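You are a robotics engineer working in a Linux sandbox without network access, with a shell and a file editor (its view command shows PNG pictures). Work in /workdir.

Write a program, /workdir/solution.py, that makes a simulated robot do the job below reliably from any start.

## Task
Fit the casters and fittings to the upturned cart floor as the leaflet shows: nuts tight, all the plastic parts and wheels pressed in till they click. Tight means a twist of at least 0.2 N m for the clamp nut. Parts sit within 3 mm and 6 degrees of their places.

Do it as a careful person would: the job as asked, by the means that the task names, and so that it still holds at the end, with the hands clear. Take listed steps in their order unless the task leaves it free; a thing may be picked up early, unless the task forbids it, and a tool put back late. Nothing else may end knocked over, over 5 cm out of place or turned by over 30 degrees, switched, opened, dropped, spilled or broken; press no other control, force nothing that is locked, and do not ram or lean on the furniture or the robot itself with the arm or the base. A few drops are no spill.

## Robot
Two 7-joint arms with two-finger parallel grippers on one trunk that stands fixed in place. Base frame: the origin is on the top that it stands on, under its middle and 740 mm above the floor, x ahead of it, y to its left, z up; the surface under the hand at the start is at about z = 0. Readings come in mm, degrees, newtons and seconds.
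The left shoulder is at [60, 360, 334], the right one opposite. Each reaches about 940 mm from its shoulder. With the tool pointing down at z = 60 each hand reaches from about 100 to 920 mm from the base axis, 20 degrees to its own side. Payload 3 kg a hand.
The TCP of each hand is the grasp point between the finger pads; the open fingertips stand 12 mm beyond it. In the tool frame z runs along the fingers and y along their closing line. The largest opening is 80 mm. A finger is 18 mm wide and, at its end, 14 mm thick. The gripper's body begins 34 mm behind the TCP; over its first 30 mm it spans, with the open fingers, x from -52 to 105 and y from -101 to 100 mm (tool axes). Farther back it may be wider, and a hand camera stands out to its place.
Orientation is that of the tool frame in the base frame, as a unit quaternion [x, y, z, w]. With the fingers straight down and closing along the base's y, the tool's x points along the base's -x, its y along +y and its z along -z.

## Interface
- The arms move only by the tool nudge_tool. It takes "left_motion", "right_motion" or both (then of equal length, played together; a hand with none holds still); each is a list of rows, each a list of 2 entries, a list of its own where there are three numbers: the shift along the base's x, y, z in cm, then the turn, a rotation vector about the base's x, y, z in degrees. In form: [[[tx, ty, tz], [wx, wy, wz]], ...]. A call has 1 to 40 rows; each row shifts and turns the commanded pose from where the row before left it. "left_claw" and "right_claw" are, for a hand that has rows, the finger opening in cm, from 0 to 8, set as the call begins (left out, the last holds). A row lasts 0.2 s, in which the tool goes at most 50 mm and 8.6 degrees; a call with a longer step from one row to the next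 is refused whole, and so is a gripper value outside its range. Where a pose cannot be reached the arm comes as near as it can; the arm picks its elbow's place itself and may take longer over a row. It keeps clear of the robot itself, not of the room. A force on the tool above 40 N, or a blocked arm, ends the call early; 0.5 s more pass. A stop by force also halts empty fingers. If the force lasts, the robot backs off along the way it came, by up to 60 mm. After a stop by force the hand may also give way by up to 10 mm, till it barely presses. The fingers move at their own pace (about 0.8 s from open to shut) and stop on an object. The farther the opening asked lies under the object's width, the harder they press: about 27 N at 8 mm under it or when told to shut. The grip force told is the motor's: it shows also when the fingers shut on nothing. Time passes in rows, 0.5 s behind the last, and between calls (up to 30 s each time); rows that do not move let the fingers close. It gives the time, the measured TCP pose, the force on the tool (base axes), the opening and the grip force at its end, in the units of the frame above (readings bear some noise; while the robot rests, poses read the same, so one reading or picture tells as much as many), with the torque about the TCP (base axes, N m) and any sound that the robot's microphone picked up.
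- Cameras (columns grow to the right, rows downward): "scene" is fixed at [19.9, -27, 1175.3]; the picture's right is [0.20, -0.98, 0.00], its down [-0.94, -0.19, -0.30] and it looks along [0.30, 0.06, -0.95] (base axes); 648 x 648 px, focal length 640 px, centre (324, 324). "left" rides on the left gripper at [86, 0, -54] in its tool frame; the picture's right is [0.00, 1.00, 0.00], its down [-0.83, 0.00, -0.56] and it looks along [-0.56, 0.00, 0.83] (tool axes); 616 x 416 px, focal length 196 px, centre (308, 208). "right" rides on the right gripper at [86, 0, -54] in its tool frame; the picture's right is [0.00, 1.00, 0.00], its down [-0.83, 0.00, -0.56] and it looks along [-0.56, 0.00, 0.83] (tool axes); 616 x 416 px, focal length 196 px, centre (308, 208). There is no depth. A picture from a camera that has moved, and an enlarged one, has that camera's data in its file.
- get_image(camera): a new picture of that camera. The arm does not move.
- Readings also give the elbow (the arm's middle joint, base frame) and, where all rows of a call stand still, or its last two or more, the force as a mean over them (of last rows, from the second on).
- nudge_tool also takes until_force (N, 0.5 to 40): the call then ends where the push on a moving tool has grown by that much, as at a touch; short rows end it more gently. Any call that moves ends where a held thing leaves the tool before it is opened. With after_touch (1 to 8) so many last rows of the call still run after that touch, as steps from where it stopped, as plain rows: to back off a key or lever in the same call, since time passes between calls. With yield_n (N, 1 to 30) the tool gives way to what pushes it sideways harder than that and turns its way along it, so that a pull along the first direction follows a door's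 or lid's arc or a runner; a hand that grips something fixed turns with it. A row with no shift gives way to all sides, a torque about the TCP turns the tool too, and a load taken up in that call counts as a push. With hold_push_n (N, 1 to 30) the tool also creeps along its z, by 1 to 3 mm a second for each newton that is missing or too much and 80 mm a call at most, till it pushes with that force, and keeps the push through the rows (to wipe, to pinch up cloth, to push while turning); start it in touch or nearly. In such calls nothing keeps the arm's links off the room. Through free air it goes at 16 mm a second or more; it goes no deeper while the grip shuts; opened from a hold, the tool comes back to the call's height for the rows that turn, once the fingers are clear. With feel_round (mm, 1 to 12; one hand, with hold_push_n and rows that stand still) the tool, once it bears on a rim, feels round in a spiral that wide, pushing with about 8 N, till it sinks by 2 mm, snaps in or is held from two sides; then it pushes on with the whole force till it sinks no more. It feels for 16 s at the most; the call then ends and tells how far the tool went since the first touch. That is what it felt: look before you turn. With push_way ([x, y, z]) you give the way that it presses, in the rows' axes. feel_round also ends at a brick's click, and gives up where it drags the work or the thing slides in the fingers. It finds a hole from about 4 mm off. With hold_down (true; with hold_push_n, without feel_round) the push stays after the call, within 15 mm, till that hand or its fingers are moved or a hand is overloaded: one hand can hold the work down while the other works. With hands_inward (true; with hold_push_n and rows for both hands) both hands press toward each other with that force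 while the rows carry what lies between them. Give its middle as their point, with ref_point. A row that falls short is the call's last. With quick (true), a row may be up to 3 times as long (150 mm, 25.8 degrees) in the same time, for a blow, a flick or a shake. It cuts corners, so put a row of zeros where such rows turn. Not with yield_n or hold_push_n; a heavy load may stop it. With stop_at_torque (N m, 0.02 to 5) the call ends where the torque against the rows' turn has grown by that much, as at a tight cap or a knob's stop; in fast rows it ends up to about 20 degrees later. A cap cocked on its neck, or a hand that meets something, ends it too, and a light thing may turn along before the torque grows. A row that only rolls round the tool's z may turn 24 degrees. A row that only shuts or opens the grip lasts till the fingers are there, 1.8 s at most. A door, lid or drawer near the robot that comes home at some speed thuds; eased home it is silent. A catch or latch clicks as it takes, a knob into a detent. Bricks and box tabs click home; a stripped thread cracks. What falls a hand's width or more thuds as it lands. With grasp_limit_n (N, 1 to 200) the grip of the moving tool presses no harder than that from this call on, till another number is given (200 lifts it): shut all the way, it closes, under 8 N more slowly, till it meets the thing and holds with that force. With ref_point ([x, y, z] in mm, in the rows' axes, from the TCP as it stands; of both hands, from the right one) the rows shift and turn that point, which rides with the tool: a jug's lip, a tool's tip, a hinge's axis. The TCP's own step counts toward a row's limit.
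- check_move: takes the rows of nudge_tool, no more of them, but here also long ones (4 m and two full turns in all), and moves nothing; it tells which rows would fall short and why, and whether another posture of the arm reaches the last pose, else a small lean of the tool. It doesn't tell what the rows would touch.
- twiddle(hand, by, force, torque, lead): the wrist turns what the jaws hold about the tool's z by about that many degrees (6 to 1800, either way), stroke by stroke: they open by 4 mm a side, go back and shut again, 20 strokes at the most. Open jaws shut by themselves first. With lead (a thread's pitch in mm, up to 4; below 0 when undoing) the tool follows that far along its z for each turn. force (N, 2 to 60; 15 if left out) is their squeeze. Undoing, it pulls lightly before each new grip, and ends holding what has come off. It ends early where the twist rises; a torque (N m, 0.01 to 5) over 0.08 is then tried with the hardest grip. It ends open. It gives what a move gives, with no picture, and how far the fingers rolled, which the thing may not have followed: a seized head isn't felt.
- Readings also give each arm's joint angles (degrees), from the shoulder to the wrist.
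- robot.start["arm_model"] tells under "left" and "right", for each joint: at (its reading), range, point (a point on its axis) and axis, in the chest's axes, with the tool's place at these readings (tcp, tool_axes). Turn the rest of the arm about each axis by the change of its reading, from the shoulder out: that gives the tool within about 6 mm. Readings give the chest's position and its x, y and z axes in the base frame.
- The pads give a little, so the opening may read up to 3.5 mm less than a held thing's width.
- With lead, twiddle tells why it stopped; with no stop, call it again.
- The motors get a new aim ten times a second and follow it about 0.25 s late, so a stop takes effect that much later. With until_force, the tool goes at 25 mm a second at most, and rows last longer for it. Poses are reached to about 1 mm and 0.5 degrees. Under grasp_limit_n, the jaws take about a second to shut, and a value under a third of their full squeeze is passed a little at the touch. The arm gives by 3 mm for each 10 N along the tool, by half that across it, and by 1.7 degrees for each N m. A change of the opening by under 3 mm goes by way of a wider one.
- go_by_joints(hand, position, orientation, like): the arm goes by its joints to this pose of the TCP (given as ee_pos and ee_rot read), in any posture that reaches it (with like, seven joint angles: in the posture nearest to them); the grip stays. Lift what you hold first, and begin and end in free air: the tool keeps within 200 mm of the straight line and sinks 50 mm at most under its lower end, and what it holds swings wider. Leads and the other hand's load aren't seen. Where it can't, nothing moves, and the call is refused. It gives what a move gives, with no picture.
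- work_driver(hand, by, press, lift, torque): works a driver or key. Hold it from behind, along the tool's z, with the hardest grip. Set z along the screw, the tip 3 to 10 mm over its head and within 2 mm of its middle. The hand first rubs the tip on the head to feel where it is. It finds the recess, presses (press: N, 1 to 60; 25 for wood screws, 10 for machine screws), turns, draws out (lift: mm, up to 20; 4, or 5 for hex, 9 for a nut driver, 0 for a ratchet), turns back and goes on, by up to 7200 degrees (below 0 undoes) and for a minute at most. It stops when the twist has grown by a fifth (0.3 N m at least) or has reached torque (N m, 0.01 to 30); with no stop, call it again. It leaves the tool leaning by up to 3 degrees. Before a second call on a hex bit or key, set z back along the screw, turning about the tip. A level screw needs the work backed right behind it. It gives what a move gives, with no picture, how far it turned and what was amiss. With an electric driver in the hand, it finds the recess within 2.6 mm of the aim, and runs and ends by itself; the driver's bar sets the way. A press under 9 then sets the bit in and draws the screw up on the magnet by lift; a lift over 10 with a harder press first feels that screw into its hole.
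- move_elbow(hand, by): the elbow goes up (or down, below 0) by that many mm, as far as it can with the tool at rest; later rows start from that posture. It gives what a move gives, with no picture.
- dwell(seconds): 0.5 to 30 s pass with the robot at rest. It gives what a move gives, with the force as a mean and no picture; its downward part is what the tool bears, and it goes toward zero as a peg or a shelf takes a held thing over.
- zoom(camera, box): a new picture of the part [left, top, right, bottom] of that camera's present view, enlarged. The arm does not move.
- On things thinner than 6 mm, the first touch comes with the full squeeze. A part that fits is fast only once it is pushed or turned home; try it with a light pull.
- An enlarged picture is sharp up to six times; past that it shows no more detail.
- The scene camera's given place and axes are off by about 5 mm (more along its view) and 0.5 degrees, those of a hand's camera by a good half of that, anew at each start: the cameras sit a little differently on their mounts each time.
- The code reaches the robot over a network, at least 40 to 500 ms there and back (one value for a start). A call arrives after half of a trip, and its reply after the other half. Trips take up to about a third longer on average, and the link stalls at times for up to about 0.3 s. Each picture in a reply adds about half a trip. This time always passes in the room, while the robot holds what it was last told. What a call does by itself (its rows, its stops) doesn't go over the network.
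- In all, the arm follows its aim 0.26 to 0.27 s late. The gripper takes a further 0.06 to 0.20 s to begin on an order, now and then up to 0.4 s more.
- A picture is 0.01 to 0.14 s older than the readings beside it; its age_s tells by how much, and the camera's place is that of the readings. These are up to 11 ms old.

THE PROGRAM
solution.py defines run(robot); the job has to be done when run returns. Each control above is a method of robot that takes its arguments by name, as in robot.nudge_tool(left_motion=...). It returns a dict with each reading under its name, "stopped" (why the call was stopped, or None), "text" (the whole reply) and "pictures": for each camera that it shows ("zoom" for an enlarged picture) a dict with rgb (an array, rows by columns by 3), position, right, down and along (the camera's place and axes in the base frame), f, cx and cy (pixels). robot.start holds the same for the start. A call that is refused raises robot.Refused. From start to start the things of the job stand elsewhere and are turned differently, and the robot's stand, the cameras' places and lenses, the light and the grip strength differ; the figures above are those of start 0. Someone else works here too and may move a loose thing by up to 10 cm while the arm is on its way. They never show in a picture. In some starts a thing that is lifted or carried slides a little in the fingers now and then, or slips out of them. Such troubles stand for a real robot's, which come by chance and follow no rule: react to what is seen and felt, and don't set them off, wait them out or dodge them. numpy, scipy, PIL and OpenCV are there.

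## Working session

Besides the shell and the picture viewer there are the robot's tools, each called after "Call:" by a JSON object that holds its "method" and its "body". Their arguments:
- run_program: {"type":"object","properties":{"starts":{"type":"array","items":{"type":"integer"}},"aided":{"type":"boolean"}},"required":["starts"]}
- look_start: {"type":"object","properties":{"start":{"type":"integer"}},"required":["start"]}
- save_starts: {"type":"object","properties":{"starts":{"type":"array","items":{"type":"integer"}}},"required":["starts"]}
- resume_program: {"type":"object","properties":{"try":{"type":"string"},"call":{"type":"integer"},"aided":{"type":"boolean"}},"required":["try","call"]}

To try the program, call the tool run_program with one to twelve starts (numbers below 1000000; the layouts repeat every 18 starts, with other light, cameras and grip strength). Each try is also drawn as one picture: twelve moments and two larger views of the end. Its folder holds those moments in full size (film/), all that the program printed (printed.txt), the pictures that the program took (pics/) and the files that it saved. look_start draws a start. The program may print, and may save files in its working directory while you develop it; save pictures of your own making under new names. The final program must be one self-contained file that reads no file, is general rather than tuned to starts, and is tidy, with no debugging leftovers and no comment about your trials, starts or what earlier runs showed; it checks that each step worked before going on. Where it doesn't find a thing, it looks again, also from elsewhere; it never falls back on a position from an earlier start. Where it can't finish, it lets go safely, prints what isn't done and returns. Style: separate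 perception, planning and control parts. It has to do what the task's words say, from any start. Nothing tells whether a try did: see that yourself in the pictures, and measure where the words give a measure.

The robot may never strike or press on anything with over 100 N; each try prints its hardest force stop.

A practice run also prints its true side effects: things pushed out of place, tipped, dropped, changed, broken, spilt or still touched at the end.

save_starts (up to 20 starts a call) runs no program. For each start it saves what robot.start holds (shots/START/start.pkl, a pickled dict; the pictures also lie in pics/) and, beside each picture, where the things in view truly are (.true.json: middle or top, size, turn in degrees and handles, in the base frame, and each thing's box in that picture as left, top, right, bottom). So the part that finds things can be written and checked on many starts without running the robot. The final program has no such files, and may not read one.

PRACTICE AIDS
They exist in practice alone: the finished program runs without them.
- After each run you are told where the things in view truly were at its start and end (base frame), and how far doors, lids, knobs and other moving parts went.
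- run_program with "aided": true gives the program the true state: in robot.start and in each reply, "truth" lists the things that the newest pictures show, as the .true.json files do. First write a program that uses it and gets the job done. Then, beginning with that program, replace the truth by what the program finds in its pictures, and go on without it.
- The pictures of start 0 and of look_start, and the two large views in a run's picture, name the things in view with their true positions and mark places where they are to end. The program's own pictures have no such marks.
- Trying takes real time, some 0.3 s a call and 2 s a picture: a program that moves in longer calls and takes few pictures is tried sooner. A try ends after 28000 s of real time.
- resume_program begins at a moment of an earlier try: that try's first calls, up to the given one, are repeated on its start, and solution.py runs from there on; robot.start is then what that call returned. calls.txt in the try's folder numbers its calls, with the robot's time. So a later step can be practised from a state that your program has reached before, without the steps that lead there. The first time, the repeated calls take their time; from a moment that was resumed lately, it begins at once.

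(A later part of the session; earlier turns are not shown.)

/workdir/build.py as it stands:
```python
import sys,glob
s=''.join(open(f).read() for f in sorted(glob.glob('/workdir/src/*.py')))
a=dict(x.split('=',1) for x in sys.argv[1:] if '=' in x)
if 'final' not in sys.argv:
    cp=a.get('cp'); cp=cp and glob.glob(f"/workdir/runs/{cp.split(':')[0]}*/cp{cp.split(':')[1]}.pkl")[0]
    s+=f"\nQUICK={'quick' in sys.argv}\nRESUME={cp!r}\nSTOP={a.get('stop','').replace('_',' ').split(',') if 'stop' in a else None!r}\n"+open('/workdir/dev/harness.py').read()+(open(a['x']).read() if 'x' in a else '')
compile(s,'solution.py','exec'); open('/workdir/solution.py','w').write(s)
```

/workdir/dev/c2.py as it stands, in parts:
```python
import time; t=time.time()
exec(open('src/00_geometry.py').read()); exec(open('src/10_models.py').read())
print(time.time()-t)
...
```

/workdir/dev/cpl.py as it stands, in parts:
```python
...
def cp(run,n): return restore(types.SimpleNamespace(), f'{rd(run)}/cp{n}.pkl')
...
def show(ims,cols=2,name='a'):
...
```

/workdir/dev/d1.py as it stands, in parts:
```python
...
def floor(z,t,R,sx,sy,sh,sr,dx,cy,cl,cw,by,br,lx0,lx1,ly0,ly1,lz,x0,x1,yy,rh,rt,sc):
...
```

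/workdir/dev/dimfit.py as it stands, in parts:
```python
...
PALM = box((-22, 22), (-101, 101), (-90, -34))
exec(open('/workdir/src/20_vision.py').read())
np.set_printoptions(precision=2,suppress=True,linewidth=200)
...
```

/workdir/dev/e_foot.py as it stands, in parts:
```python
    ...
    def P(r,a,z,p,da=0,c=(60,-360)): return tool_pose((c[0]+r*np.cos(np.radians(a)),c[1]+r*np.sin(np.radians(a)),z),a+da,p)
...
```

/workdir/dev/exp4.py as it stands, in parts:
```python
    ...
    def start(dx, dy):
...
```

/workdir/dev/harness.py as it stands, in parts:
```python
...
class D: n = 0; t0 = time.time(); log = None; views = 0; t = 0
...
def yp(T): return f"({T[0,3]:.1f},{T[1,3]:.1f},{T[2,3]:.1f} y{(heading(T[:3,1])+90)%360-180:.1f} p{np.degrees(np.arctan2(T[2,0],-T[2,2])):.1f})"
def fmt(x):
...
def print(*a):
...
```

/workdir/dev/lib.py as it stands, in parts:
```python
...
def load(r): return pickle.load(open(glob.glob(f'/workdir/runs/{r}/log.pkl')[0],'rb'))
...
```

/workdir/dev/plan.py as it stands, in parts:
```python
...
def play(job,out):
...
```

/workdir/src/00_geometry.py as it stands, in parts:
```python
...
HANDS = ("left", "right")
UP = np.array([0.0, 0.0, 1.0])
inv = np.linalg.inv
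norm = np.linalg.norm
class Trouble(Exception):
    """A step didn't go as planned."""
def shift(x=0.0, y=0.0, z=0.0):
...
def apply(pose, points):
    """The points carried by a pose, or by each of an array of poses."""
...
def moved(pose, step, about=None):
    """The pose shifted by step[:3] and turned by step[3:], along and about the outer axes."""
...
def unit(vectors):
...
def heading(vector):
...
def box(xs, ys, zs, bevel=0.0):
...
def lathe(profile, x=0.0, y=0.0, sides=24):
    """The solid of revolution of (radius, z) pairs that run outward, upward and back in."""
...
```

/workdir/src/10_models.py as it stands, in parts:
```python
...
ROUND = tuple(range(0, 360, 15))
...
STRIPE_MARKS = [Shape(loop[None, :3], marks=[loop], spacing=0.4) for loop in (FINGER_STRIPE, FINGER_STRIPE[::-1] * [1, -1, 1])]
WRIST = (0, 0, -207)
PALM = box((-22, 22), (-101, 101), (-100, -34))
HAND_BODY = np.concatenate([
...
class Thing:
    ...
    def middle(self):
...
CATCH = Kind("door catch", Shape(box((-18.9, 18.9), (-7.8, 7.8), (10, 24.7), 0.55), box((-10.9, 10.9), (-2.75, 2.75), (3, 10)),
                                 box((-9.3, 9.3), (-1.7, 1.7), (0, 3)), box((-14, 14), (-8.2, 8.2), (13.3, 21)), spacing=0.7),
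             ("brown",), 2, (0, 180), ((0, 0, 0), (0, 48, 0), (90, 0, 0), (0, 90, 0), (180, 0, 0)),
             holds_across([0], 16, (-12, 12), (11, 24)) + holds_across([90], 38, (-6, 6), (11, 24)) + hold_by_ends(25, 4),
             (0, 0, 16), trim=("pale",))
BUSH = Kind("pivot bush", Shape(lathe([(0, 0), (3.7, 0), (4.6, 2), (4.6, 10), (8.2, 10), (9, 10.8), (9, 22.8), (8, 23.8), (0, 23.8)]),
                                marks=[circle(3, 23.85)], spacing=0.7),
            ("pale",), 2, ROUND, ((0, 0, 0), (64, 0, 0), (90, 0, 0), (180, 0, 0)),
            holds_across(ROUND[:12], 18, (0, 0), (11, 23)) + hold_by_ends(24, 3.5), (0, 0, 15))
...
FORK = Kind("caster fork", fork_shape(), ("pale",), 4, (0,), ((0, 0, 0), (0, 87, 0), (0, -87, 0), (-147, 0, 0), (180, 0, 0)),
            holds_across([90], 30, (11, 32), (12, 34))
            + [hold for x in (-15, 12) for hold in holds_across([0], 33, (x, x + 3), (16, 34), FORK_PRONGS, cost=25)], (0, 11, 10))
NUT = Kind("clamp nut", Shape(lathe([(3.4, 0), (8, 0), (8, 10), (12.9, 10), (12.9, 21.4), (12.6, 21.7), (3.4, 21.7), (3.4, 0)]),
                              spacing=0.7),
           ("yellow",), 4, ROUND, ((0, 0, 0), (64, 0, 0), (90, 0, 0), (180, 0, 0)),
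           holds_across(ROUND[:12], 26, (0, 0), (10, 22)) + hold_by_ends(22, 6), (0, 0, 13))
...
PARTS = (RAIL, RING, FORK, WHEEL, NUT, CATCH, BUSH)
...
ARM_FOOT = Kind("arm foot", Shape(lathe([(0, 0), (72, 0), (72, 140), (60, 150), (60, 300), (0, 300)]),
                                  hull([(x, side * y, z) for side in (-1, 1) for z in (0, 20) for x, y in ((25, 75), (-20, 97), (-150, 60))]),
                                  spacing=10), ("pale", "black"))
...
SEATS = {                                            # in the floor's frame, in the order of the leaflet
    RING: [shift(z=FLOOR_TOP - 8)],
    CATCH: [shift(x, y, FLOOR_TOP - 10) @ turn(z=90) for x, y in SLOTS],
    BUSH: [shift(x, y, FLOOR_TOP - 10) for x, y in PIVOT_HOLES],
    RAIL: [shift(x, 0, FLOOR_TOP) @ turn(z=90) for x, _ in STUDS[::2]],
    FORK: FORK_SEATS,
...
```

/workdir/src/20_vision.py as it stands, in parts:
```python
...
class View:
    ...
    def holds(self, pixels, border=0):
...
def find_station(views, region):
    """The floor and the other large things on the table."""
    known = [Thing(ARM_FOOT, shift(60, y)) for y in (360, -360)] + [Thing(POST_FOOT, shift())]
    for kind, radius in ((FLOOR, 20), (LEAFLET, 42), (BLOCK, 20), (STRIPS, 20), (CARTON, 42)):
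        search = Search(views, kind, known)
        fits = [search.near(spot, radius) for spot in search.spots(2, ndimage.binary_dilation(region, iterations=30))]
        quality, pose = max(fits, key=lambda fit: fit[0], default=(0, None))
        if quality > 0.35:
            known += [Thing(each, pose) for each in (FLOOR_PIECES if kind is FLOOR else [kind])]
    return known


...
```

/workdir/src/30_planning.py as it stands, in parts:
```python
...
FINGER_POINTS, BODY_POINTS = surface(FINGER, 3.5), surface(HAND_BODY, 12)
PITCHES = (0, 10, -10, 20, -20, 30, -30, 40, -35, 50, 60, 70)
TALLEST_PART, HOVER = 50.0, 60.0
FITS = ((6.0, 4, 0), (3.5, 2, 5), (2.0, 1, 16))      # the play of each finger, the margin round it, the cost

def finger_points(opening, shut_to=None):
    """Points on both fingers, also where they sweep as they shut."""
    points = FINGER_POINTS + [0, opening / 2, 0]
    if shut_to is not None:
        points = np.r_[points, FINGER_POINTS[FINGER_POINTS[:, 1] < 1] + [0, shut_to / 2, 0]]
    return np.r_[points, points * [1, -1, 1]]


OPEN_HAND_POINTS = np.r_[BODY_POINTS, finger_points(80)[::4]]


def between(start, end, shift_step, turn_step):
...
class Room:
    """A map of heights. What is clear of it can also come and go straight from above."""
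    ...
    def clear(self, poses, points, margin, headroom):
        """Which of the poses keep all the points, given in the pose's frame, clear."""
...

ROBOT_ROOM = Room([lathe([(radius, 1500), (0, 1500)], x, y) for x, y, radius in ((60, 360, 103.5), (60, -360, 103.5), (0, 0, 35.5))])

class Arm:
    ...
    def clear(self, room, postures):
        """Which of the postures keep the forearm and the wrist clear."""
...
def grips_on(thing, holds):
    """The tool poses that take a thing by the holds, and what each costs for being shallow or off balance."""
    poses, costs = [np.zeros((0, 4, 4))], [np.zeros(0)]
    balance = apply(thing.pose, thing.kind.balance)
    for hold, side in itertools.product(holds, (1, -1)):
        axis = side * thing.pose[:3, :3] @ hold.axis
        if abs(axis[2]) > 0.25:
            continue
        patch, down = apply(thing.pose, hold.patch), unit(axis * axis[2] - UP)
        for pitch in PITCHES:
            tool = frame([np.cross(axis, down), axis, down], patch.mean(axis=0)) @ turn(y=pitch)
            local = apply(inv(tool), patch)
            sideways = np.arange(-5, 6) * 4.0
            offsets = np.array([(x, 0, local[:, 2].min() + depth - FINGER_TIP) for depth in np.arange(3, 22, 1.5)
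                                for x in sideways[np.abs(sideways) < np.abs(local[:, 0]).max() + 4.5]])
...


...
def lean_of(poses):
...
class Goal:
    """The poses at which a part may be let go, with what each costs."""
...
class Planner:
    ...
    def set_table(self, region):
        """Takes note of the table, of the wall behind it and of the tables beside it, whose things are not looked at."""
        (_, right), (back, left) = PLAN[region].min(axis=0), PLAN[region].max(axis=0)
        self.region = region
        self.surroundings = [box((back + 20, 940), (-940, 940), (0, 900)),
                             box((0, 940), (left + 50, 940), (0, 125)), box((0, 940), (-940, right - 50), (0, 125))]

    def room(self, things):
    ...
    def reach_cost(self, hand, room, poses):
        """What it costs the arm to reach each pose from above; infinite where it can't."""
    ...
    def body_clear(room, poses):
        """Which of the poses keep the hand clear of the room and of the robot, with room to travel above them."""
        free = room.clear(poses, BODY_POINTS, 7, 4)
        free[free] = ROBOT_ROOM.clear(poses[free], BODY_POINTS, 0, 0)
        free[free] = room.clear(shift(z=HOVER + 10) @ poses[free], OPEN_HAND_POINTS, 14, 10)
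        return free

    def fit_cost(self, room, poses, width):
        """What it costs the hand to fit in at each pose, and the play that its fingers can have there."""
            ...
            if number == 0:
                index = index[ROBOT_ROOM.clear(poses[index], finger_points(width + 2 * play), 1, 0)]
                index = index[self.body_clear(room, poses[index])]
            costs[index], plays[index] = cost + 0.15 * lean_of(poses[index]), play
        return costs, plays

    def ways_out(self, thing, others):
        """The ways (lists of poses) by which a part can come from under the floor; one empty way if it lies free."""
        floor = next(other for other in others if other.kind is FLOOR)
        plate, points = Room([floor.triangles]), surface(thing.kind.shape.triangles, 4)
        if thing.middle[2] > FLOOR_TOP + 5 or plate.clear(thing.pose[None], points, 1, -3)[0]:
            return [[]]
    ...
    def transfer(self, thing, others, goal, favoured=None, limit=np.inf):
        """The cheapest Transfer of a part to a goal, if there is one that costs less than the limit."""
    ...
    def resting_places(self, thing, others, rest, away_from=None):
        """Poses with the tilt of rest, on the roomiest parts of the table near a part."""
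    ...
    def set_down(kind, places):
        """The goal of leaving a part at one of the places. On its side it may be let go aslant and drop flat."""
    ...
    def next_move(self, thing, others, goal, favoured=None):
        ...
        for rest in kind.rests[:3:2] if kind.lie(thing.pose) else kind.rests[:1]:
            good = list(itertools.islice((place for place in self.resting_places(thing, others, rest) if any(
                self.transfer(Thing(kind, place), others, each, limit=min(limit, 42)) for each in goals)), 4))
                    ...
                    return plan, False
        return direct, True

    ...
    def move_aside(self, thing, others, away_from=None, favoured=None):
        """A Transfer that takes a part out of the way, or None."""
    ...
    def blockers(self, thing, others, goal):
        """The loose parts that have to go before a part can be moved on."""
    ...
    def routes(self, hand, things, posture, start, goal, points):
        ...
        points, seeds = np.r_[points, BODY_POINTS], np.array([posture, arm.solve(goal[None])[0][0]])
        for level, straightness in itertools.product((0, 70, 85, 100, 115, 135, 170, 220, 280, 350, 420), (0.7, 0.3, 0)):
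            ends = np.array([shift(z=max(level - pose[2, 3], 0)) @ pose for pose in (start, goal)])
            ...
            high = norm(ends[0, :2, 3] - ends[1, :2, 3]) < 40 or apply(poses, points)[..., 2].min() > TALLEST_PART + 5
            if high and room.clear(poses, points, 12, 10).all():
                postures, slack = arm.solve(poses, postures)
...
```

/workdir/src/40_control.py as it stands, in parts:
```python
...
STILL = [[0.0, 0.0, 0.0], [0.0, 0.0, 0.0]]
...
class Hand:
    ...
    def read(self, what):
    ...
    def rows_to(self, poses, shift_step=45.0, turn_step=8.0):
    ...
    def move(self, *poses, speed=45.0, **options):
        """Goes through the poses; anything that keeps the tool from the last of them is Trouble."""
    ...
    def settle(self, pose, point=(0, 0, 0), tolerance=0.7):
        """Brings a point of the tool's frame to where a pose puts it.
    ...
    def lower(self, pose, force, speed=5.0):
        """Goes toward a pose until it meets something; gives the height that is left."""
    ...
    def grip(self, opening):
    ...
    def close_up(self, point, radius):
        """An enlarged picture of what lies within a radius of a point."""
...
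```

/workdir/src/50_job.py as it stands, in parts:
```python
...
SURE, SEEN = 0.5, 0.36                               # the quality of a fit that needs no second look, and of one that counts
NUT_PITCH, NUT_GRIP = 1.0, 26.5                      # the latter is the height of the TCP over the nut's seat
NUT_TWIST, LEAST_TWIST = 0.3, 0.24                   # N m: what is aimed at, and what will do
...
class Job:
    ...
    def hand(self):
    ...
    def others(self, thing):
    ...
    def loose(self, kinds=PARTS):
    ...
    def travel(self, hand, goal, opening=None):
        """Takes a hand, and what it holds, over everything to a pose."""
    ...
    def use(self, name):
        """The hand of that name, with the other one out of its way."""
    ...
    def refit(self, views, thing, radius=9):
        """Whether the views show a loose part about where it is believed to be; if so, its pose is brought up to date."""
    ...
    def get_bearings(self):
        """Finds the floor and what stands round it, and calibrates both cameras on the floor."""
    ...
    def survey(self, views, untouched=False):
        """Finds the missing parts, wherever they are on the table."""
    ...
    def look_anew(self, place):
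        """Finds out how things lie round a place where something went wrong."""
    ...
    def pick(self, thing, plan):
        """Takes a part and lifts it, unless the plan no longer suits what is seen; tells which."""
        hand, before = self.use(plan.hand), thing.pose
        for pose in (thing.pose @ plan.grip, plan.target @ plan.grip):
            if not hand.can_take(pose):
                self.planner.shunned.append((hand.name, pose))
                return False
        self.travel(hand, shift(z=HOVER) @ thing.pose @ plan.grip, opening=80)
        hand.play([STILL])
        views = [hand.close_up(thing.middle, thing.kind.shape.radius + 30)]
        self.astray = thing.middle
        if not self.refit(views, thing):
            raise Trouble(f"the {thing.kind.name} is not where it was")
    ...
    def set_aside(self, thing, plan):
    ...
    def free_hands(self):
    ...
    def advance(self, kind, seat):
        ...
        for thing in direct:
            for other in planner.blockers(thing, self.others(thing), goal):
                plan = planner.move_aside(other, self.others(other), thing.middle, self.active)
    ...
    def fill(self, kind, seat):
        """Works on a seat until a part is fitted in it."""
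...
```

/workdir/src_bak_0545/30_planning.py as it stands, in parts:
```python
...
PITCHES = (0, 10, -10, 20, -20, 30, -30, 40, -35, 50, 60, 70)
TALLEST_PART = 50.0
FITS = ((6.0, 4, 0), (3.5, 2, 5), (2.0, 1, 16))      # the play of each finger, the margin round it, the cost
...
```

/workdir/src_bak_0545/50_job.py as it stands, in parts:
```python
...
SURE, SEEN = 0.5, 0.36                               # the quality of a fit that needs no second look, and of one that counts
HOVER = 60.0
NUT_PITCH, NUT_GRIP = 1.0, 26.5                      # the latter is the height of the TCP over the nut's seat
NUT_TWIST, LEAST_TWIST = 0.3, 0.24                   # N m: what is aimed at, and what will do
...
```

View /workdir/view/a.png

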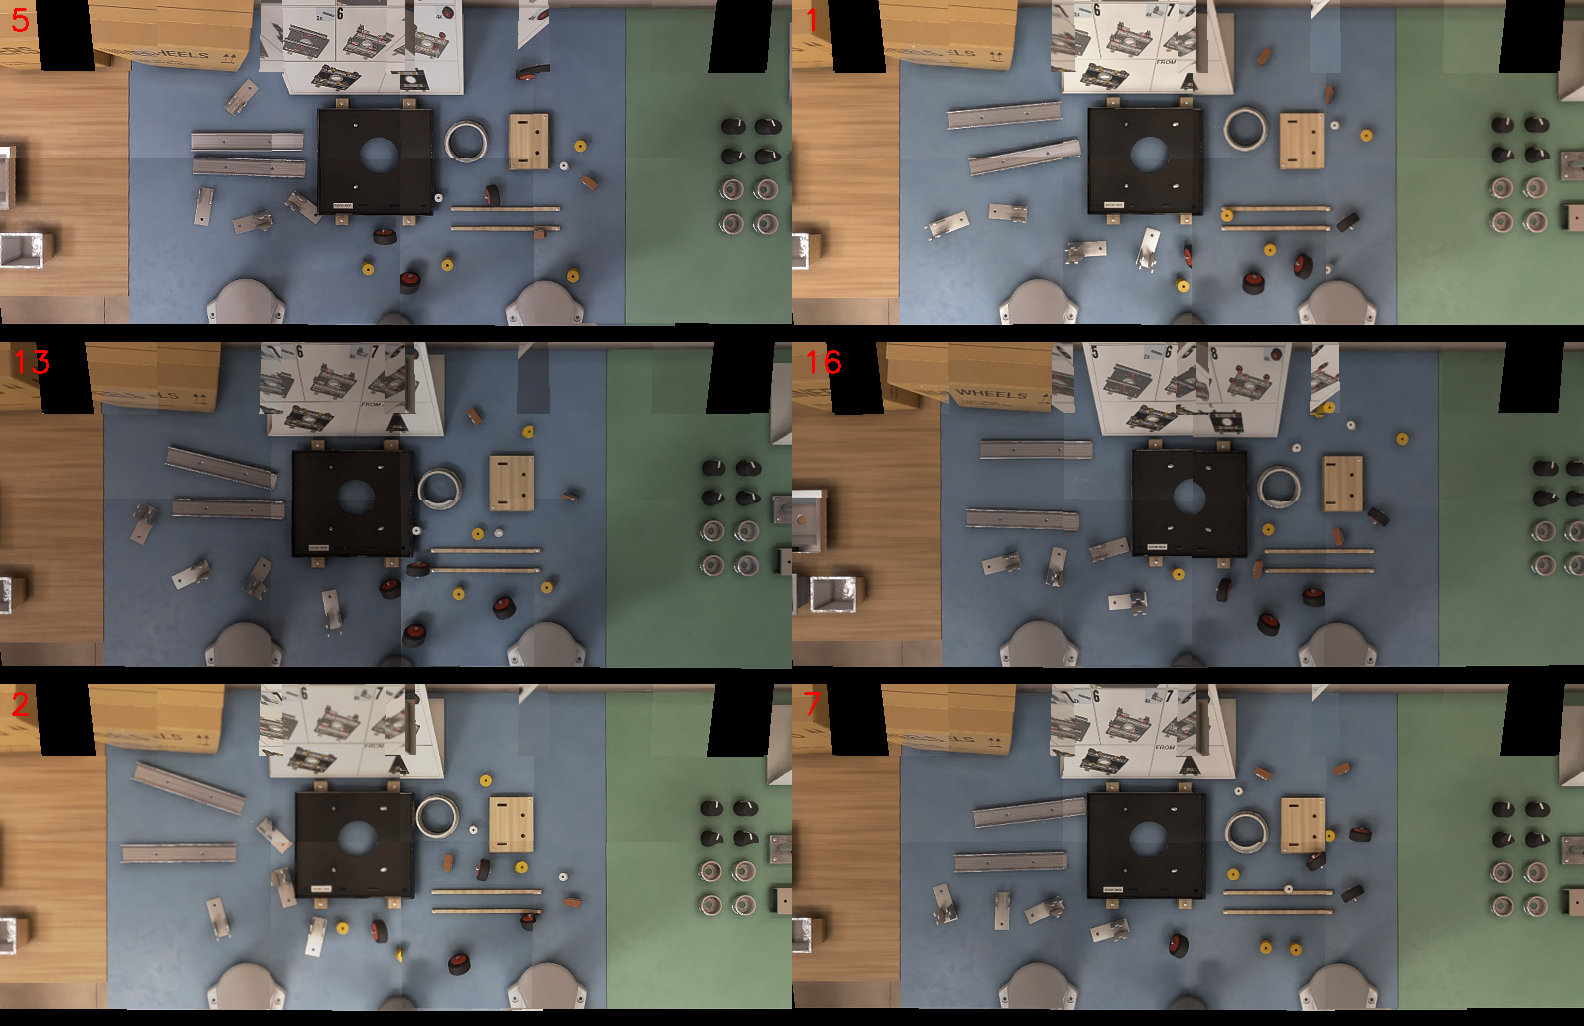

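```bash
cd /workdir; python - <<'E'
p='src/30_planning.py'; s=open(p).read()
s=s.replace('''        """Takes note of the table, of the wall behind it and of the tables beside it, whose things are not looked at."""''','''        """Takes note of the table, of the wall behind it and of the room that the things on the tables beside it may take."""''')
s=s.replace('''        self.surroundings = [box((back + 20, 940), (-940, 940), (0, 900)),
                             box((0, 940), (left + 50, 940), (0, 125)), box((0, 940), (-940, right - 50), (0, 125))]
''','''        self.surroundings = [box((back + 20, 1200), (-1200, 1200), (0, 900))] + [
            box((x, 1200), ys, (0, 125)) for x, gap in ((0, 170), (back - 200, 40))
            for ys in ((left + gap, 1200), (-1200, right - gap))]
''')
open(p,'w').write(s)
E
cd dev; export OMP_NUM_THREADS=1 OPENBLAS_NUM_THREADS=1; cat > t31.py <<'E'
from plan import *
for run,n,kind,at in (('037_start5',745,NUT,(152,-431)),('037_start1',249,BUSH,(168,-346))):
    job=cp(run,n); P=job.planner
    t=min(job.loose([kind]),key=lambda t:norm(t.middle[:2]-at)); oth=[o for o in job.others(t) if not(o.kind in PARTS and norm(o.middle-t.middle)<190)]; room=P.room(oth); print(fmt(t), 'r',norm(t.middle[:2]-(60,-360)))
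    w=kind.holds[0].width; picks,costs=grips_on(t,[h for h in kind.holds if h.width==w])
    a=room.clear(picks,finger_points(w+4,w),1,1.2); c=room.clear(picks,BODY_POINTS,7,4); d=ROBOT_ROOM.clear(picks,BODY_POINTS,0,0); e=room.clear(shift(z=70)@picks,OPEN_HAND_POINTS,14,10)
    for i in np.flatnonzero(a&c&d):
        rc=P.reach_cost('right',room,picks[i:i+1])[0]
        if rc<99 and abs(heading(picks[i,:2,1])-90-heading(t.middle[:2]-(60,-360)))<16: print('  ',yp(picks[i]),f'r{norm(picks[i,:2,3]-(60,-360)):.1f} c{costs[i]:.0f}',e[i],round(rc),[round(norm(apply(picks[i],finger_points(o))[:,:2]-(60,-360),axis=1).min(),1) for o in (w+12,55,80)])
E
python t31.py
```

```text
clamp nut@[ 152.8 -431.9   10.8]L0 r 117.41100211684248
   (161.2,-440.3,15.5 y-45.0 p50.0) r129.2 c11 True 14 [np.float64(114.7), np.float64(115.4), np.float64(117.4)]
   (157.5,-436.7,29.1 y-45.0 p60.0) r124.1 c8 True 10 [np.float64(109.3), np.float64(110.0), np.float64(112.1)]
   (156.6,-435.8,28.4 y-45.0 p60.0) r122.8 c8 True 10 [np.float64(108.0), np.float64(108.7), np.float64(110.8)]
   (155.7,-434.9,27.6 y-45.0 p60.0) r121.5 c8 True 10 [np.float64(106.7), np.float64(107.4), np.float64(109.6)]
   (154.8,-434.0,26.9 y-45.0 p60.0) r120.2 c8 True 10 [np.float64(105.4), np.float64(106.1), np.float64(108.3)]
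   (158.6,-435.3,29.1 y-30.0 p60.0) r124.1 c8 True 9 [np.float64(109.1), np.float64(109.7), np.float64(111.7)]
   (157.5,-434.7,28.4 y-30.0 p60.0) r122.8 c8 True 9 [np.float64(107.8), np.float64(108.4), np.float64(110.5)]
   (156.4,-434.0,27.6 y-30.0 p60.0) r121.5 c8 True 9 [np.float64(106.5), np.float64(107.1), np.float64(109.2)]
   (155.2,-433.4,26.9 y-30.0 p60.0) r120.2 c8 True 9 [np.float64(105.2), np.float64(105.8), np.float64(107.9)]
pivot bush@[ 168.1 -346.6   11.9]L0 r 108.9325746811137
   (172.2,-346.5,28.6 y0.2 p60.0) r113.0 c8 True 10 [np.float64(98.3), np.float64(99.4), np.float64(101.9)]
   (172.1,-345.5,28.6 y15.2 p60.0) r113.0 c8 True 11 [np.float64(98.0), np.float64(98.7), np.float64(101.0)]
   (170.8,-345.8,27.9 y15.2 p60.0) r111.7 c8 True 11 [np.float64(96.7), np.float64(97.4), np.float64(99.8)]
```

```bash
cd /workdir; python - <<'E'
p='src/30_planning.py'; s=open(p).read()
old=s[s.index('def finger_points'):s.index('OPEN_HAND_POINTS =')]
s=s.replace(old,'''def finger_points(opening, shut_to=np.inf):
    """Points on both fingers, also where they sweep as they shut."""
    faces = FINGER_POINTS[FINGER_POINTS[:, 1] < 1]
    points = np.concatenate([FINGER_POINTS + [0, opening / 2, 0]]
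                            + [faces + [0, gap / 2, 0] for gap in np.arange(min(shut_to, opening), opening, 12)])
    return np.r_[points, points * [1, -1, 1]]


''')
s=s.replace('''ROBOT_ROOM = Room([lathe([(radius, 1500), (0, 1500)], x, y) for x, y, radius in ((60, 360, 103.5), (60, -360, 103.5), (0, 0, 35.5))])''',
'''ROBOT_ROOM = Room([lathe([(radius, 1500), (0, 1500)], *place, sides=60)            # what the arms keep their hands out of
                   for place, radius in ((FEET[0], 103), (FEET[1], 103), ((0, 0), 35.5))])''')
s=s.replace('''    balance = apply(thing.pose, thing.kind.balance)
    for hold, side in itertools.product(holds, (1, -1)):
        axis = side * thing.pose[:3, :3] @ hold.axis
        if abs(axis[2]) > 0.25:
            continue
        patch, down = apply(thing.pose, hold.patch), unit(axis * axis[2] - UP)
''','''    pose, balance = thing.pose, apply(thing.pose, thing.kind.balance)
    if thing.kind.yaws == ROUND and abs(pose[2, 2]) > 0.99:          # so that one grip points straight at the nearer arm's foot
        outward = min((pose[:2, 3] - foot for foot in FEET), key=norm)
        pose = moved(pose, np.r_[0, 0, 0, 0, 0, heading(outward) - heading(pose[:, 0])])
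    for hold, side in itertools.product(holds, (1, -1)):
        axis = side * pose[:3, :3] @ hold.axis
        if abs(axis[2]) > 0.25:
            continue
        patch, down = apply(pose, hold.patch), unit(axis * axis[2] - UP)
''')
s=s.replace('''                index = index[ROBOT_ROOM.clear(poses[index], finger_points(width + 2 * play), 1, 0)]
                index = index[self.body_clear(room, poses[index])]
            costs[index], plays[index] = cost + 0.15 * lean_of(poses[index]), play
        return costs, plays
''','''                index = index[self.body_clear(room, poses[index])]
            costs[index], plays[index] = cost + 0.15 * lean_of(poses[index]), play
        index = np.flatnonzero(plays)
        cramped = index[~ROBOT_ROOM.clear(poses[index], finger_points(width + 4), 2, 0)]   # wide open, they may straddle the foot
        wide = room.clear(poses[cramped], finger_points(80, width), 2, 1.7) & ROBOT_ROOM.clear(poses[cramped], finger_points(80), 2, 0)
        costs[cramped] += np.where(wide, 15, np.inf)
        plays[cramped] = wide * (80 - width) / 2
        return costs, plays
''')
open(p,'w').write(s)
p='src/10_models.py'; s=open(p).read()
s=s.replace('''WRIST = (0, 0, -207)
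''','''WRIST, FEET = (0, 0, -207), ((60, 360), (60, -360))
''')
open(p,'w').write(s)
p='src/20_vision.py'; s=open(p).read()
s=s.replace("[Thing(ARM_FOOT, shift(60, y)) for y in (360, -360)]","[Thing(ARM_FOOT, shift(*foot)) for foot in FEET]")
open(p,'w').write(s)
p='src/50_job.py'; s=open(p).read()
s=s.replace('''        hand, before = self.use(plan.hand), thing.pose
''','''        hand, before = self.use(plan.hand), thing.pose
        hand.grip(80)
''')
s=s.replace('''        self.travel(hand, shift(z=HOVER) @ thing.pose @ plan.grip, opening=80)
''','''        self.travel(hand, shift(z=HOVER) @ thing.pose @ plan.grip)
''')
s=s.replace('''            self.astray = thing.middle
        raise Trouble(f"no {kind.name} can be taken")''','''            plan = planner.move_aside(thing, self.others(thing), favoured=self.active)
            if plan:
                return self.set_aside(thing, plan)
            self.astray = thing.middle
        raise Trouble(f"no {kind.name} can be taken")''')
open(p,'w').write(s)
E
cd dev; export OMP_NUM_THREADS=1 OPENBLAS_NUM_THREADS=1; cat > t33.py <<'E'
from plan import *
print({tuple(np.round(Planner(pickle.load(open(f,'rb'))).arms['right'].pivots[0],0)) for f in glob.glob('/workdir/shots/*/start.pkl')})
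for run,n in (('037_start5',745),('037_start1',228),('037_start6',788),('037_start8',128)):
    job=cp(run,n); out=[]; t0=time.time(); play(job,out); print(run,' '.join(out),round(time.time()-t0))
E
timeout 570 python t33.py
```

```text
{(np.float64(60.0), np.float64(-360.0), np.float64(334.0))}
037_start5 [set nut@153,-432 r39 L0 60>60 w26] 31
037_start1 [set wheel@175,-270 r27 L0 60>0 w21] [set bush@168,-347 l43 L0 -35>-35 w18] 156
037_start6 [set wheel@727,-266 r37 L0 -20>-20 w8 any] 6
037_start8 [set catch@590,-426 r2 L2 0>0 w38] [set catch@621,-482 r2 L2 0>0 w38] [set catch@621,-482 r2 L2 0>0 w38] [set catch@621,-482 r2 L2 0>0 w38] [set catch@621,-482 r2 L2 0>0 w38] [set catch@621,-482 r2 L2 0>0 w38] [set catch@621,-482 r2 L2 0>0 w38] FAIL door catch@[ 280.2 -295.6    8.2]L2 [set catch@621,-482 r2 L2 0>0 w38] [set catch@621,-482 r2 L2 0>0 w38] [set catch@621,-482 r2 L2 0>0 w38] [set catch@621,-482 r2 L2 0>0 w38] [set catch@621,-482 r2 L2 0>0 w38] [set catch@621,-482 r2 L2 0>0 w38] [set catch@621,-482 r2 L2 0>0 w38] FAIL door catch@[ 621.4 -482.     8.2]L2 [set fork@130,226 r57 L0 50>50 w33] 232
```

```bash
cd /workdir; python - <<'E'
p='src/30_planning.py'; s=open(p).read()
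s=s.replace('''        """Which of the poses keep the hand clear of the room and of the robot, with room to travel above them."""
''','')
s=s.replace('''        free[free] = room.clear(shift(z=HOVER + 10) @ poses[free], OPEN_HAND_POINTS, 14, 10)
''','')
s=s.replace('''        index = np.flatnonzero(plays)
''','''        index = np.flatnonzero(plays)
        costs[index] += 10 * ~room.clear(shift(z=70) @ poses[index], BODY_POINTS, 15, 10)    # close to something tall
''')
s=s.replace('''OPEN_HAND_POINTS = np.r_[BODY_POINTS, finger_points(80)[::4]]

''','')
s=s.replace("TALLEST_PART, HOVER = 50.0, 60.0","TALLEST_PART = 50.0")
s=s.replace('''        for level, straightness in itertools.product((0, 70, 85, 100, 115, 135, 170, 220, 280, 350, 420), (0.7, 0.3, 0)):''','''        for margin, level, straightness in itertools.product((12, 5), (0, 70, 85, 100, 115, 135, 170, 220, 280, 350, 420), (0.7, 0.3, 0)):''')
s=s.replace("room.clear(poses, points, 12, 10).all()","room.clear(poses, points, margin, 10).all()")
open(p,'w').write(s)
p='src/50_job.py'; s=open(p).read()
s=s.replace("NUT_PITCH, NUT_GRIP =","HOVER = 60.0\nNUT_PITCH, NUT_GRIP =")
open(p,'w').write(s)
E
sed -n 8,22p src/30_planning.py
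cd dev; export OMP_NUM_THREADS=1 OPENBLAS_NUM_THREADS=1; cat > t34.py <<'E'
from plan import *
job=cp('037_start8',128); P=job.planner; t=min(job.loose([CATCH]),key=lambda t:norm(t.middle[:2]-(590,-426))); oth=job.others(t)
seat=job.floor@SEATS[CATCH][0]; goal=Goal(seat@CATCH.likes,np.zeros(2),56,True)
for pl in P.resting_places(t,oth,CATCH.rests[0]):
    a=P.transfer(Thing(CATCH,pl),oth,goal); b=P.transfer(t,oth,P.set_down(CATCH,[pl])); print(pl[:2,3].round(),round(heading(pl[:,0])),fmt(a),fmt(b))
h=P.room(oth)._maps[0][150:1000,200:1700]; show([np.ascontiguousarray(cv2.applyColorMap((np.sqrt(np.clip(h,0,200)/200)*255).astype(np.uint8),cv2.COLORMAP_JET)[::-1,::-1,::-1][::2,::2])],1)
E
timeout 570 python t34.py
```

```text
TALLEST_PART = 50.0
FITS = ((6.0, 4, 0), (3.5, 2, 5), (2.0, 1, 16))      # the play of each finger, the margin round it, the cost


def finger_points(opening, shut_to=np.inf):
    """Points on both fingers, also where they sweep as they shut."""
    faces = FINGER_POINTS[FINGER_POINTS[:, 1] < 1]
    points = np.concatenate([FINGER_POINTS + [0, opening / 2, 0]]
                            + [faces + [0, gap / 2, 0] for gap in np.arange(min(shut_to, opening), opening, 12)])
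    return np.r_[points, points * [1, -1, 1]]



def between(start, end, shift_step, turn_step):
    """Evenly spaced poses after start, up to end."""
[ 624. -480.] 0 <right c6 w38 p6.0,6.0 o0 to(309.0,32.0,32.9 y-180.0 p0.0)> <right c41 w38 p6.0,6.0 o0 to(624.0,-470.4,27.6 y90.0 p60.0)>
[ 624. -480.] 45 <right c6 w38 p6.0,6.0 o0 to(309.0,32.0,32.9 y-180.0 p0.0)> <right c42 w38 p6.0,6.0 o0 to(617.2,-473.2,27.6 y135.0 p60.0)>
[ 624. -480.] 90 <right c6 w38 p6.0,6.0 o0 to(309.0,32.0,32.9 y-180.0 p0.0)> None
[ 624. -480.] 135 <right c6 w38 p6.0,6.0 o0 to(309.0,32.0,32.9 y-180.0 p0.0)> None
[ 452. -234.] 0 <right c8 w38 p6.0,6.0 o0 to(309.0,32.0,32.9 y-180.0 p0.0)> None
[ 452. -234.] 45 <right c8 w38 p6.0,6.0 o0 to(309.0,32.0,32.9 y-180.0 p0.0)> <right c40 w38 p6.0,6.0 o0 to(458.8,-240.8,27.6 y-45.0 p60.0)>
[ 452. -234.] 90 <right c8 w38 p6.0,6.0 o0 to(309.0,32.0,32.9 y-180.0 p0.0)> None
[ 452. -234.] 135 <right c8 w38 p6.0,6.0 o0 to(309.0,32.0,32.9 y-180.0 p0.0)> None
[ 374. -506.] 0 <right c16 w38 p6.0,6.0 o0 to(309.0,32.0,32.9 y-180.0 p0.0)> None
[ 374. -506.] 45 <right c15 w38 p6.0,6.0 o0 to(310.6,32.0,33.7 y0.0 p10.0)> None
[ 374. -506.] 90 <right c15 w38 p6.0,6.0 o0 to(310.6,32.0,33.7 y0.0 p10.0)> None
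[ 374. -506.] 135 <right c15 w38 p6.0,6.0 o0 to(309.0,32.0,32.9 y-180.0 p0.0)> <right c45 w38 p6.0,6.0 o0 to(367.2,-512.8,27.6 y-135.0 p60.0)>
[ 562. -514.] 0 <right c6 w38 p6.0,6.0 o0 to(309.0,32.0,32.9 y-180.0 p0.0)> <right c41 w38 p6.0,6.0 o0 to(562.0,-504.4,27.6 y90.0 p60.0)>
[ 562. -514.] 45 <right c6 w38 p6.0,6.0 o0 to(309.0,32.0,32.9 y-180.0 p0.0)> <right c43 w38 p6.0,6.0 o0 to(555.2,-507.2,27.6 y135.0 p60.0)>
[ 562. -514.] 90 <right c12 w38 p6.0,6.0 o0 to(310.9,32.0,35.2 y-180.0 p-10.0)> None
[ 562. -514.] 135 <right c6 w38 p6.0,6.0 o0 to(309.0,32.0,32.9 y-180.0 p0.0)> <right c40 w38 p6.0,6.0 o0 to(568.8,-507.2,27.6 y45.0 p60.0)>
[262. 398.] 0 <left c47 w38 p6.0,6.0 o0 to(308.2,32.0,35.6 y-180.0 p50.0)> None
[262. 398.] 45 <right c30 w38 p6.0,6.0 o0 to(312.4,32.0,34.0 y-180.0 p-20.0)> <right c42 w38 p6.0,6.0 o0 to(268.8,391.2,27.6 y-45.0 p60.0)>
[262. 398.] 90 <right c29 w38 p6.0,6.0 o0 to(310.6,32.0,33.7 y0.0 p10.0)> None
[262. 398.] 135 <left c35 w38 p6.0,6.0 o0 to(306.1,32.0,34.1 y-180.0 p40.0)> None
[ 602. -412.] 0 <right c6 w38 p6.0,6.0 o0 to(309.0,32.0,32.9 y-180.0 p0.0)> None
[ 602. -412.] 45 <right c6 w38 p6.0,6.0 o0 to(309.0,32.0,32.9 y-180.0 p0.0)> None
[ 602. -412.] 90 <right c6 w38 p6.0,6.0 o0 to(309.0,32.0,32.9 y-180.0 p0.0)> None
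[ 602. -412.] 135 <right c6 w38 p6.0,6.0 o0 to(309.0,32.0,32.9 y-180.0 p0.0)> <right c42 w38 p6.0,6.0 o0 to(595.2,-418.8,27.6 y-135.0 p60.0)>
```

View /workdir/view/a.png

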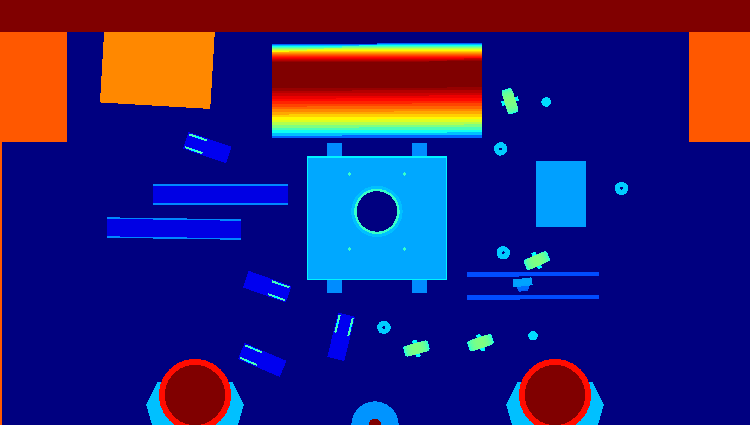

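```bash
cd /workdir; python - <<'E'
p='src/30_planning.py'; s=open(p).read()
s=s.replace("1, -1, 1]]\n\n\n\ndef between","1, -1, 1]]\n\n\ndef between")
old=s[s.index("            good = list(itertools.islice((place for place in self.resting_places"):s.index("        return direct, True")]
s=s.replace(old,'''            good = (place for place in self.resting_places(thing, others, rest)
                    if any(self.transfer(Thing(kind, place), others, each, limit=min(limit, 42)) for each in goals))
            stopovers = []
            while len(stopovers) < 3 and (places := list(itertools.islice(good, 4))):
                stopovers.append(self.set_down(kind, places))
                if plan := self.transfer(thing, others, stopovers[-1], favoured, limit + 10):
                    return plan, False
            goals += stopovers
''')
open(p,'w').write(s)
p='src/50_job.py'; s=open(p).read()
old=s[s.index("            for other in planner.blockers(thing"):s.index("            self.astray = thing.middle\n        raise Trouble(f\"no {kind")]
s=s.replace(old,'''            for other in [*planner.blockers(thing, self.others(thing), goal), thing]:
                if plan := planner.move_aside(other, self.others(other), thing.middle, self.active):
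                    return self.set_aside(other, plan)
''')
open(p,'w').write(s)
E
cat dev/e_foot.py | head -30; cat dev/e_drop.py | head -30; python - <<'E'
import sys; print(sys.version)
E
```

```text
def experiment(job):
    hands=list(job.hands.values()); h=job.hands['right']; job.active='right'
    move_both(hands,[shift(min(0,470-x.pose[0,3]),0,max(0,290-x.pose[2,3]))@x.pose for x in hands])
    def P(r,a,z,p,da=0,c=(60,-360)): return tool_pose((c[0]+r*np.cos(np.radians(a)),c[1]+r*np.sin(np.radians(a)),z),a+da,p)
    def lim(a,z,p,da=0,c=(60,-360),lo=60,hi=156):
        for _ in range(7):
            m=(lo+hi)/2
            if h.reaches([P(200,a,z+60,p,da,c),P(170,a,z,p,da,c),P(m,a,z,p,da,c)]): hi=m
            else: lo=m
        return round(hi,1)
    h.move(P(300,0,200,60)); h.move(P(200,0,120,60),opening=0)
    for w in (0,18,30,50,80):
        h.grip(w)
        _print('w',w,'p70',[(a,lim(a,50,70)) for a in (-60,-38,-20,0,20,40,70)])
        _print('w',w,'a0',[(p,da,lim(0,50,p,da)) for p,da in ((50,0),(60,0),(60,15),(60,30),(70,30))])
    h.move(P(250,0,200,60)); h.move(P(250,-30,200,60,0,(0,0)))
    for w in (0,30,80):
        h.grip(w)
        _print('post w',w,[(a,p,lim(a,50,p,0,(0,0),20,116)) for a,p in ((-43,50),(-43,70),(0,70))])
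    raise SystemExit

# forced drops: once per seat, with a chance
import zlib
CH = dict(rng=None, armed=None, done=set()); DROP_P = 0.5
_fit0 = Job.fit
def _fit(s, thing, plan, seat):
    if CH['rng'] is None: CH['rng'] = np.random.default_rng(zlib.crc32(s.floor.tobytes()) + D.n)
    key = (thing.kind.name, s.fitted(thing.kind)); CH['job'] = s; CH['key'] = key
    CH['armed'] = None
    if key not in CH['done'] and (not DROP_KINDS or thing.kind.name in DROP_KINDS):
        u = CH['rng'].random()
        if CH['rng'].random() < DROP_P: CH['armed'] = 'travel' if u < 0.45 else 'hover' if u < 0.85 else 'settled'
        else: CH['done'].add(key)
    try: return _fit0(s, thing, plan, seat)
    finally: CH['armed'] = None
Job.fit = _fit
DROP_KINDS = ()
def _drop(hand):
    dlog('DROP', CH['armed'], CH['key'], yp(hand.pose)); CH['armed'] = None; CH['done'].add(CH['key'])
    hand.play([STILL], hand.opening + 7); hand.play([STILL] * 3); hand.play([STILL], 0)
    raise Trouble('forced drop')
_move0 = Hand.move
def _move(s, *poses, **k):
    if CH['armed'] == 'travel' and CH['job'].load and len(poses) > 2:
        P = traced([s.pose, *poses], 8, 4); d = norm(P[:, :2, 3] - P[-1, :2, 3], axis=1)
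        i = max(1, int(np.argmax(d < CH['rng'].uniform(8, 110)))); _move0(s, *thinned(P[:i + 1])); _drop(s)
    return _move0(s, *poses, **k)
Hand.move = _move
_cu0 = Hand.close_up
def _cu(s, *a):
3.13.15 (main, Aug  5 2026, 12:25:43) [GCC 15.3.0]
```

```bash
cd /workdir; cat > dev/e_near.py <<'E'

def rough_study(job):
    P=job.planner
    def free(t): return min(norm(o.middle-t.middle)-min(o.kind.shape.radius,100) for o in job.others(t))
    t=max(job.loose([FORK]),key=free); job.set_aside(t,P.move_aside(t,job.others(t))); t=min(job.loose([FORK]),key=lambda o:norm(o.middle-job.astray))
    for pitch,which,high,limit in ((0,0,0,200),(50,0,0,200),(50,0,0,8),(50,0,1,200),(50,1,0,200),(50,1,1,200),(30,0,0,200),(60,0,0,200),(60,1,0,200)):
      try:
        room=P.room(job.others(t)); cands=[]
        for hold in [h for h in FORK.holds if h.rough]:
            picks,costs=grips_on(t,[hold]); ok=(np.abs(np.degrees(np.arctan2(picks[:,2,0],-picks[:,2,2]))-pitch)<2)
            ok&=(pitch==0)|((picks[:,:3,2]@(apply(t.pose,hold.patch.mean(axis=0))-apply(t.pose,(0,24,25)))>0)==bool(which))
            picks,costs=picks[ok],costs[ok]; itself=Room([t.triangles])
            ok=itself.clear(picks,finger_points(45,40),1,1)&itself.clear(picks,BODY_POINTS,7,3); picks,costs=picks[ok],costs[ok]
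            for h in HANDS:
                c=costs+P.fit_cost(room,picks,33)[0]+P.reach_cost(h,room,picks)+5*(h!=job.active)-high*2*picks[:,2,3]
                cands+=[(c[i],h,picks[i]) for i in np.flatnonzero(np.isfinite(c))]
        if not cands: print(pitch,which,high,limit,'none'); continue
        _,h,tool=min(cands,key=lambda c:c[0]); grip=inv(t.pose)@tool; hand=job.use(h); job.travel(hand,shift(z=60)@tool,80); hand.play([STILL])
        if not job.refit([hand.close_up(t.middle,90)],t,14): print('lost'); return
        tool=t.pose@grip; hand.move(shift(z=60)@tool,opening=45); hand.lower(tool,4); hand.settle(tool)
        hand.play([STILL],0,grasp_limit_n=limit); hand.play([STILL]*3); w0=hand.opening; F=hand.read('contact_force')
        hand.play(hand.rows_to([shift(z=z)@tool for z in (1,2,3,4,30)])); hand.play([STILL]*10); w1=hand.opening; hand.close_up(t.middle,70)
        hand.lower(shift(z=1)@tool,2,speed=2); hand.play([STILL],50,grasp_limit_n=200); hand.move(shift(z=60)@tool,speed=15)
        print(pitch,which,high,limit,'grip',grip[:3,3].round(1),'w',w0,w1,'F',F,'view',D.n-4)
        job.things.remove(t); job.look_anew(t.middle); t=min(job.loose([FORK]),key=lambda o:norm(o.middle-t.middle))
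      except Trouble as e: print('T',e); job.free_hands()

def experiment(job):
    job.survey(job.get_bearings(), untouched=True)
    r=lambda t:min(norm(t.middle[:2]-f) for f in FEET)
    t=min(job.loose(),key=r); print('nearest',fmt(t),round(r(t)))
    if r(t)>140 or t.kind is FORK: rough_study(job); raise SystemExit
    kind=t.kind; keep=[o for o in job.loose([kind]) if o is not t]; loose=job.loose
    job.loose=lambda kinds=PARTS:[o for o in loose(kinds) if o not in keep]
    def fit(th,pl,seat): print('can fit',fmt(th),fmt(pl)); raise SystemExit
    job.fit=fit; job.in_the_way=lambda:[]
    globals()['MOVES_A_SEAT']=10
    job.fill(kind,job.floor@SEATS[kind][0])
E
python build.py x=dev/e_near.py
```

```text
(no output)
```

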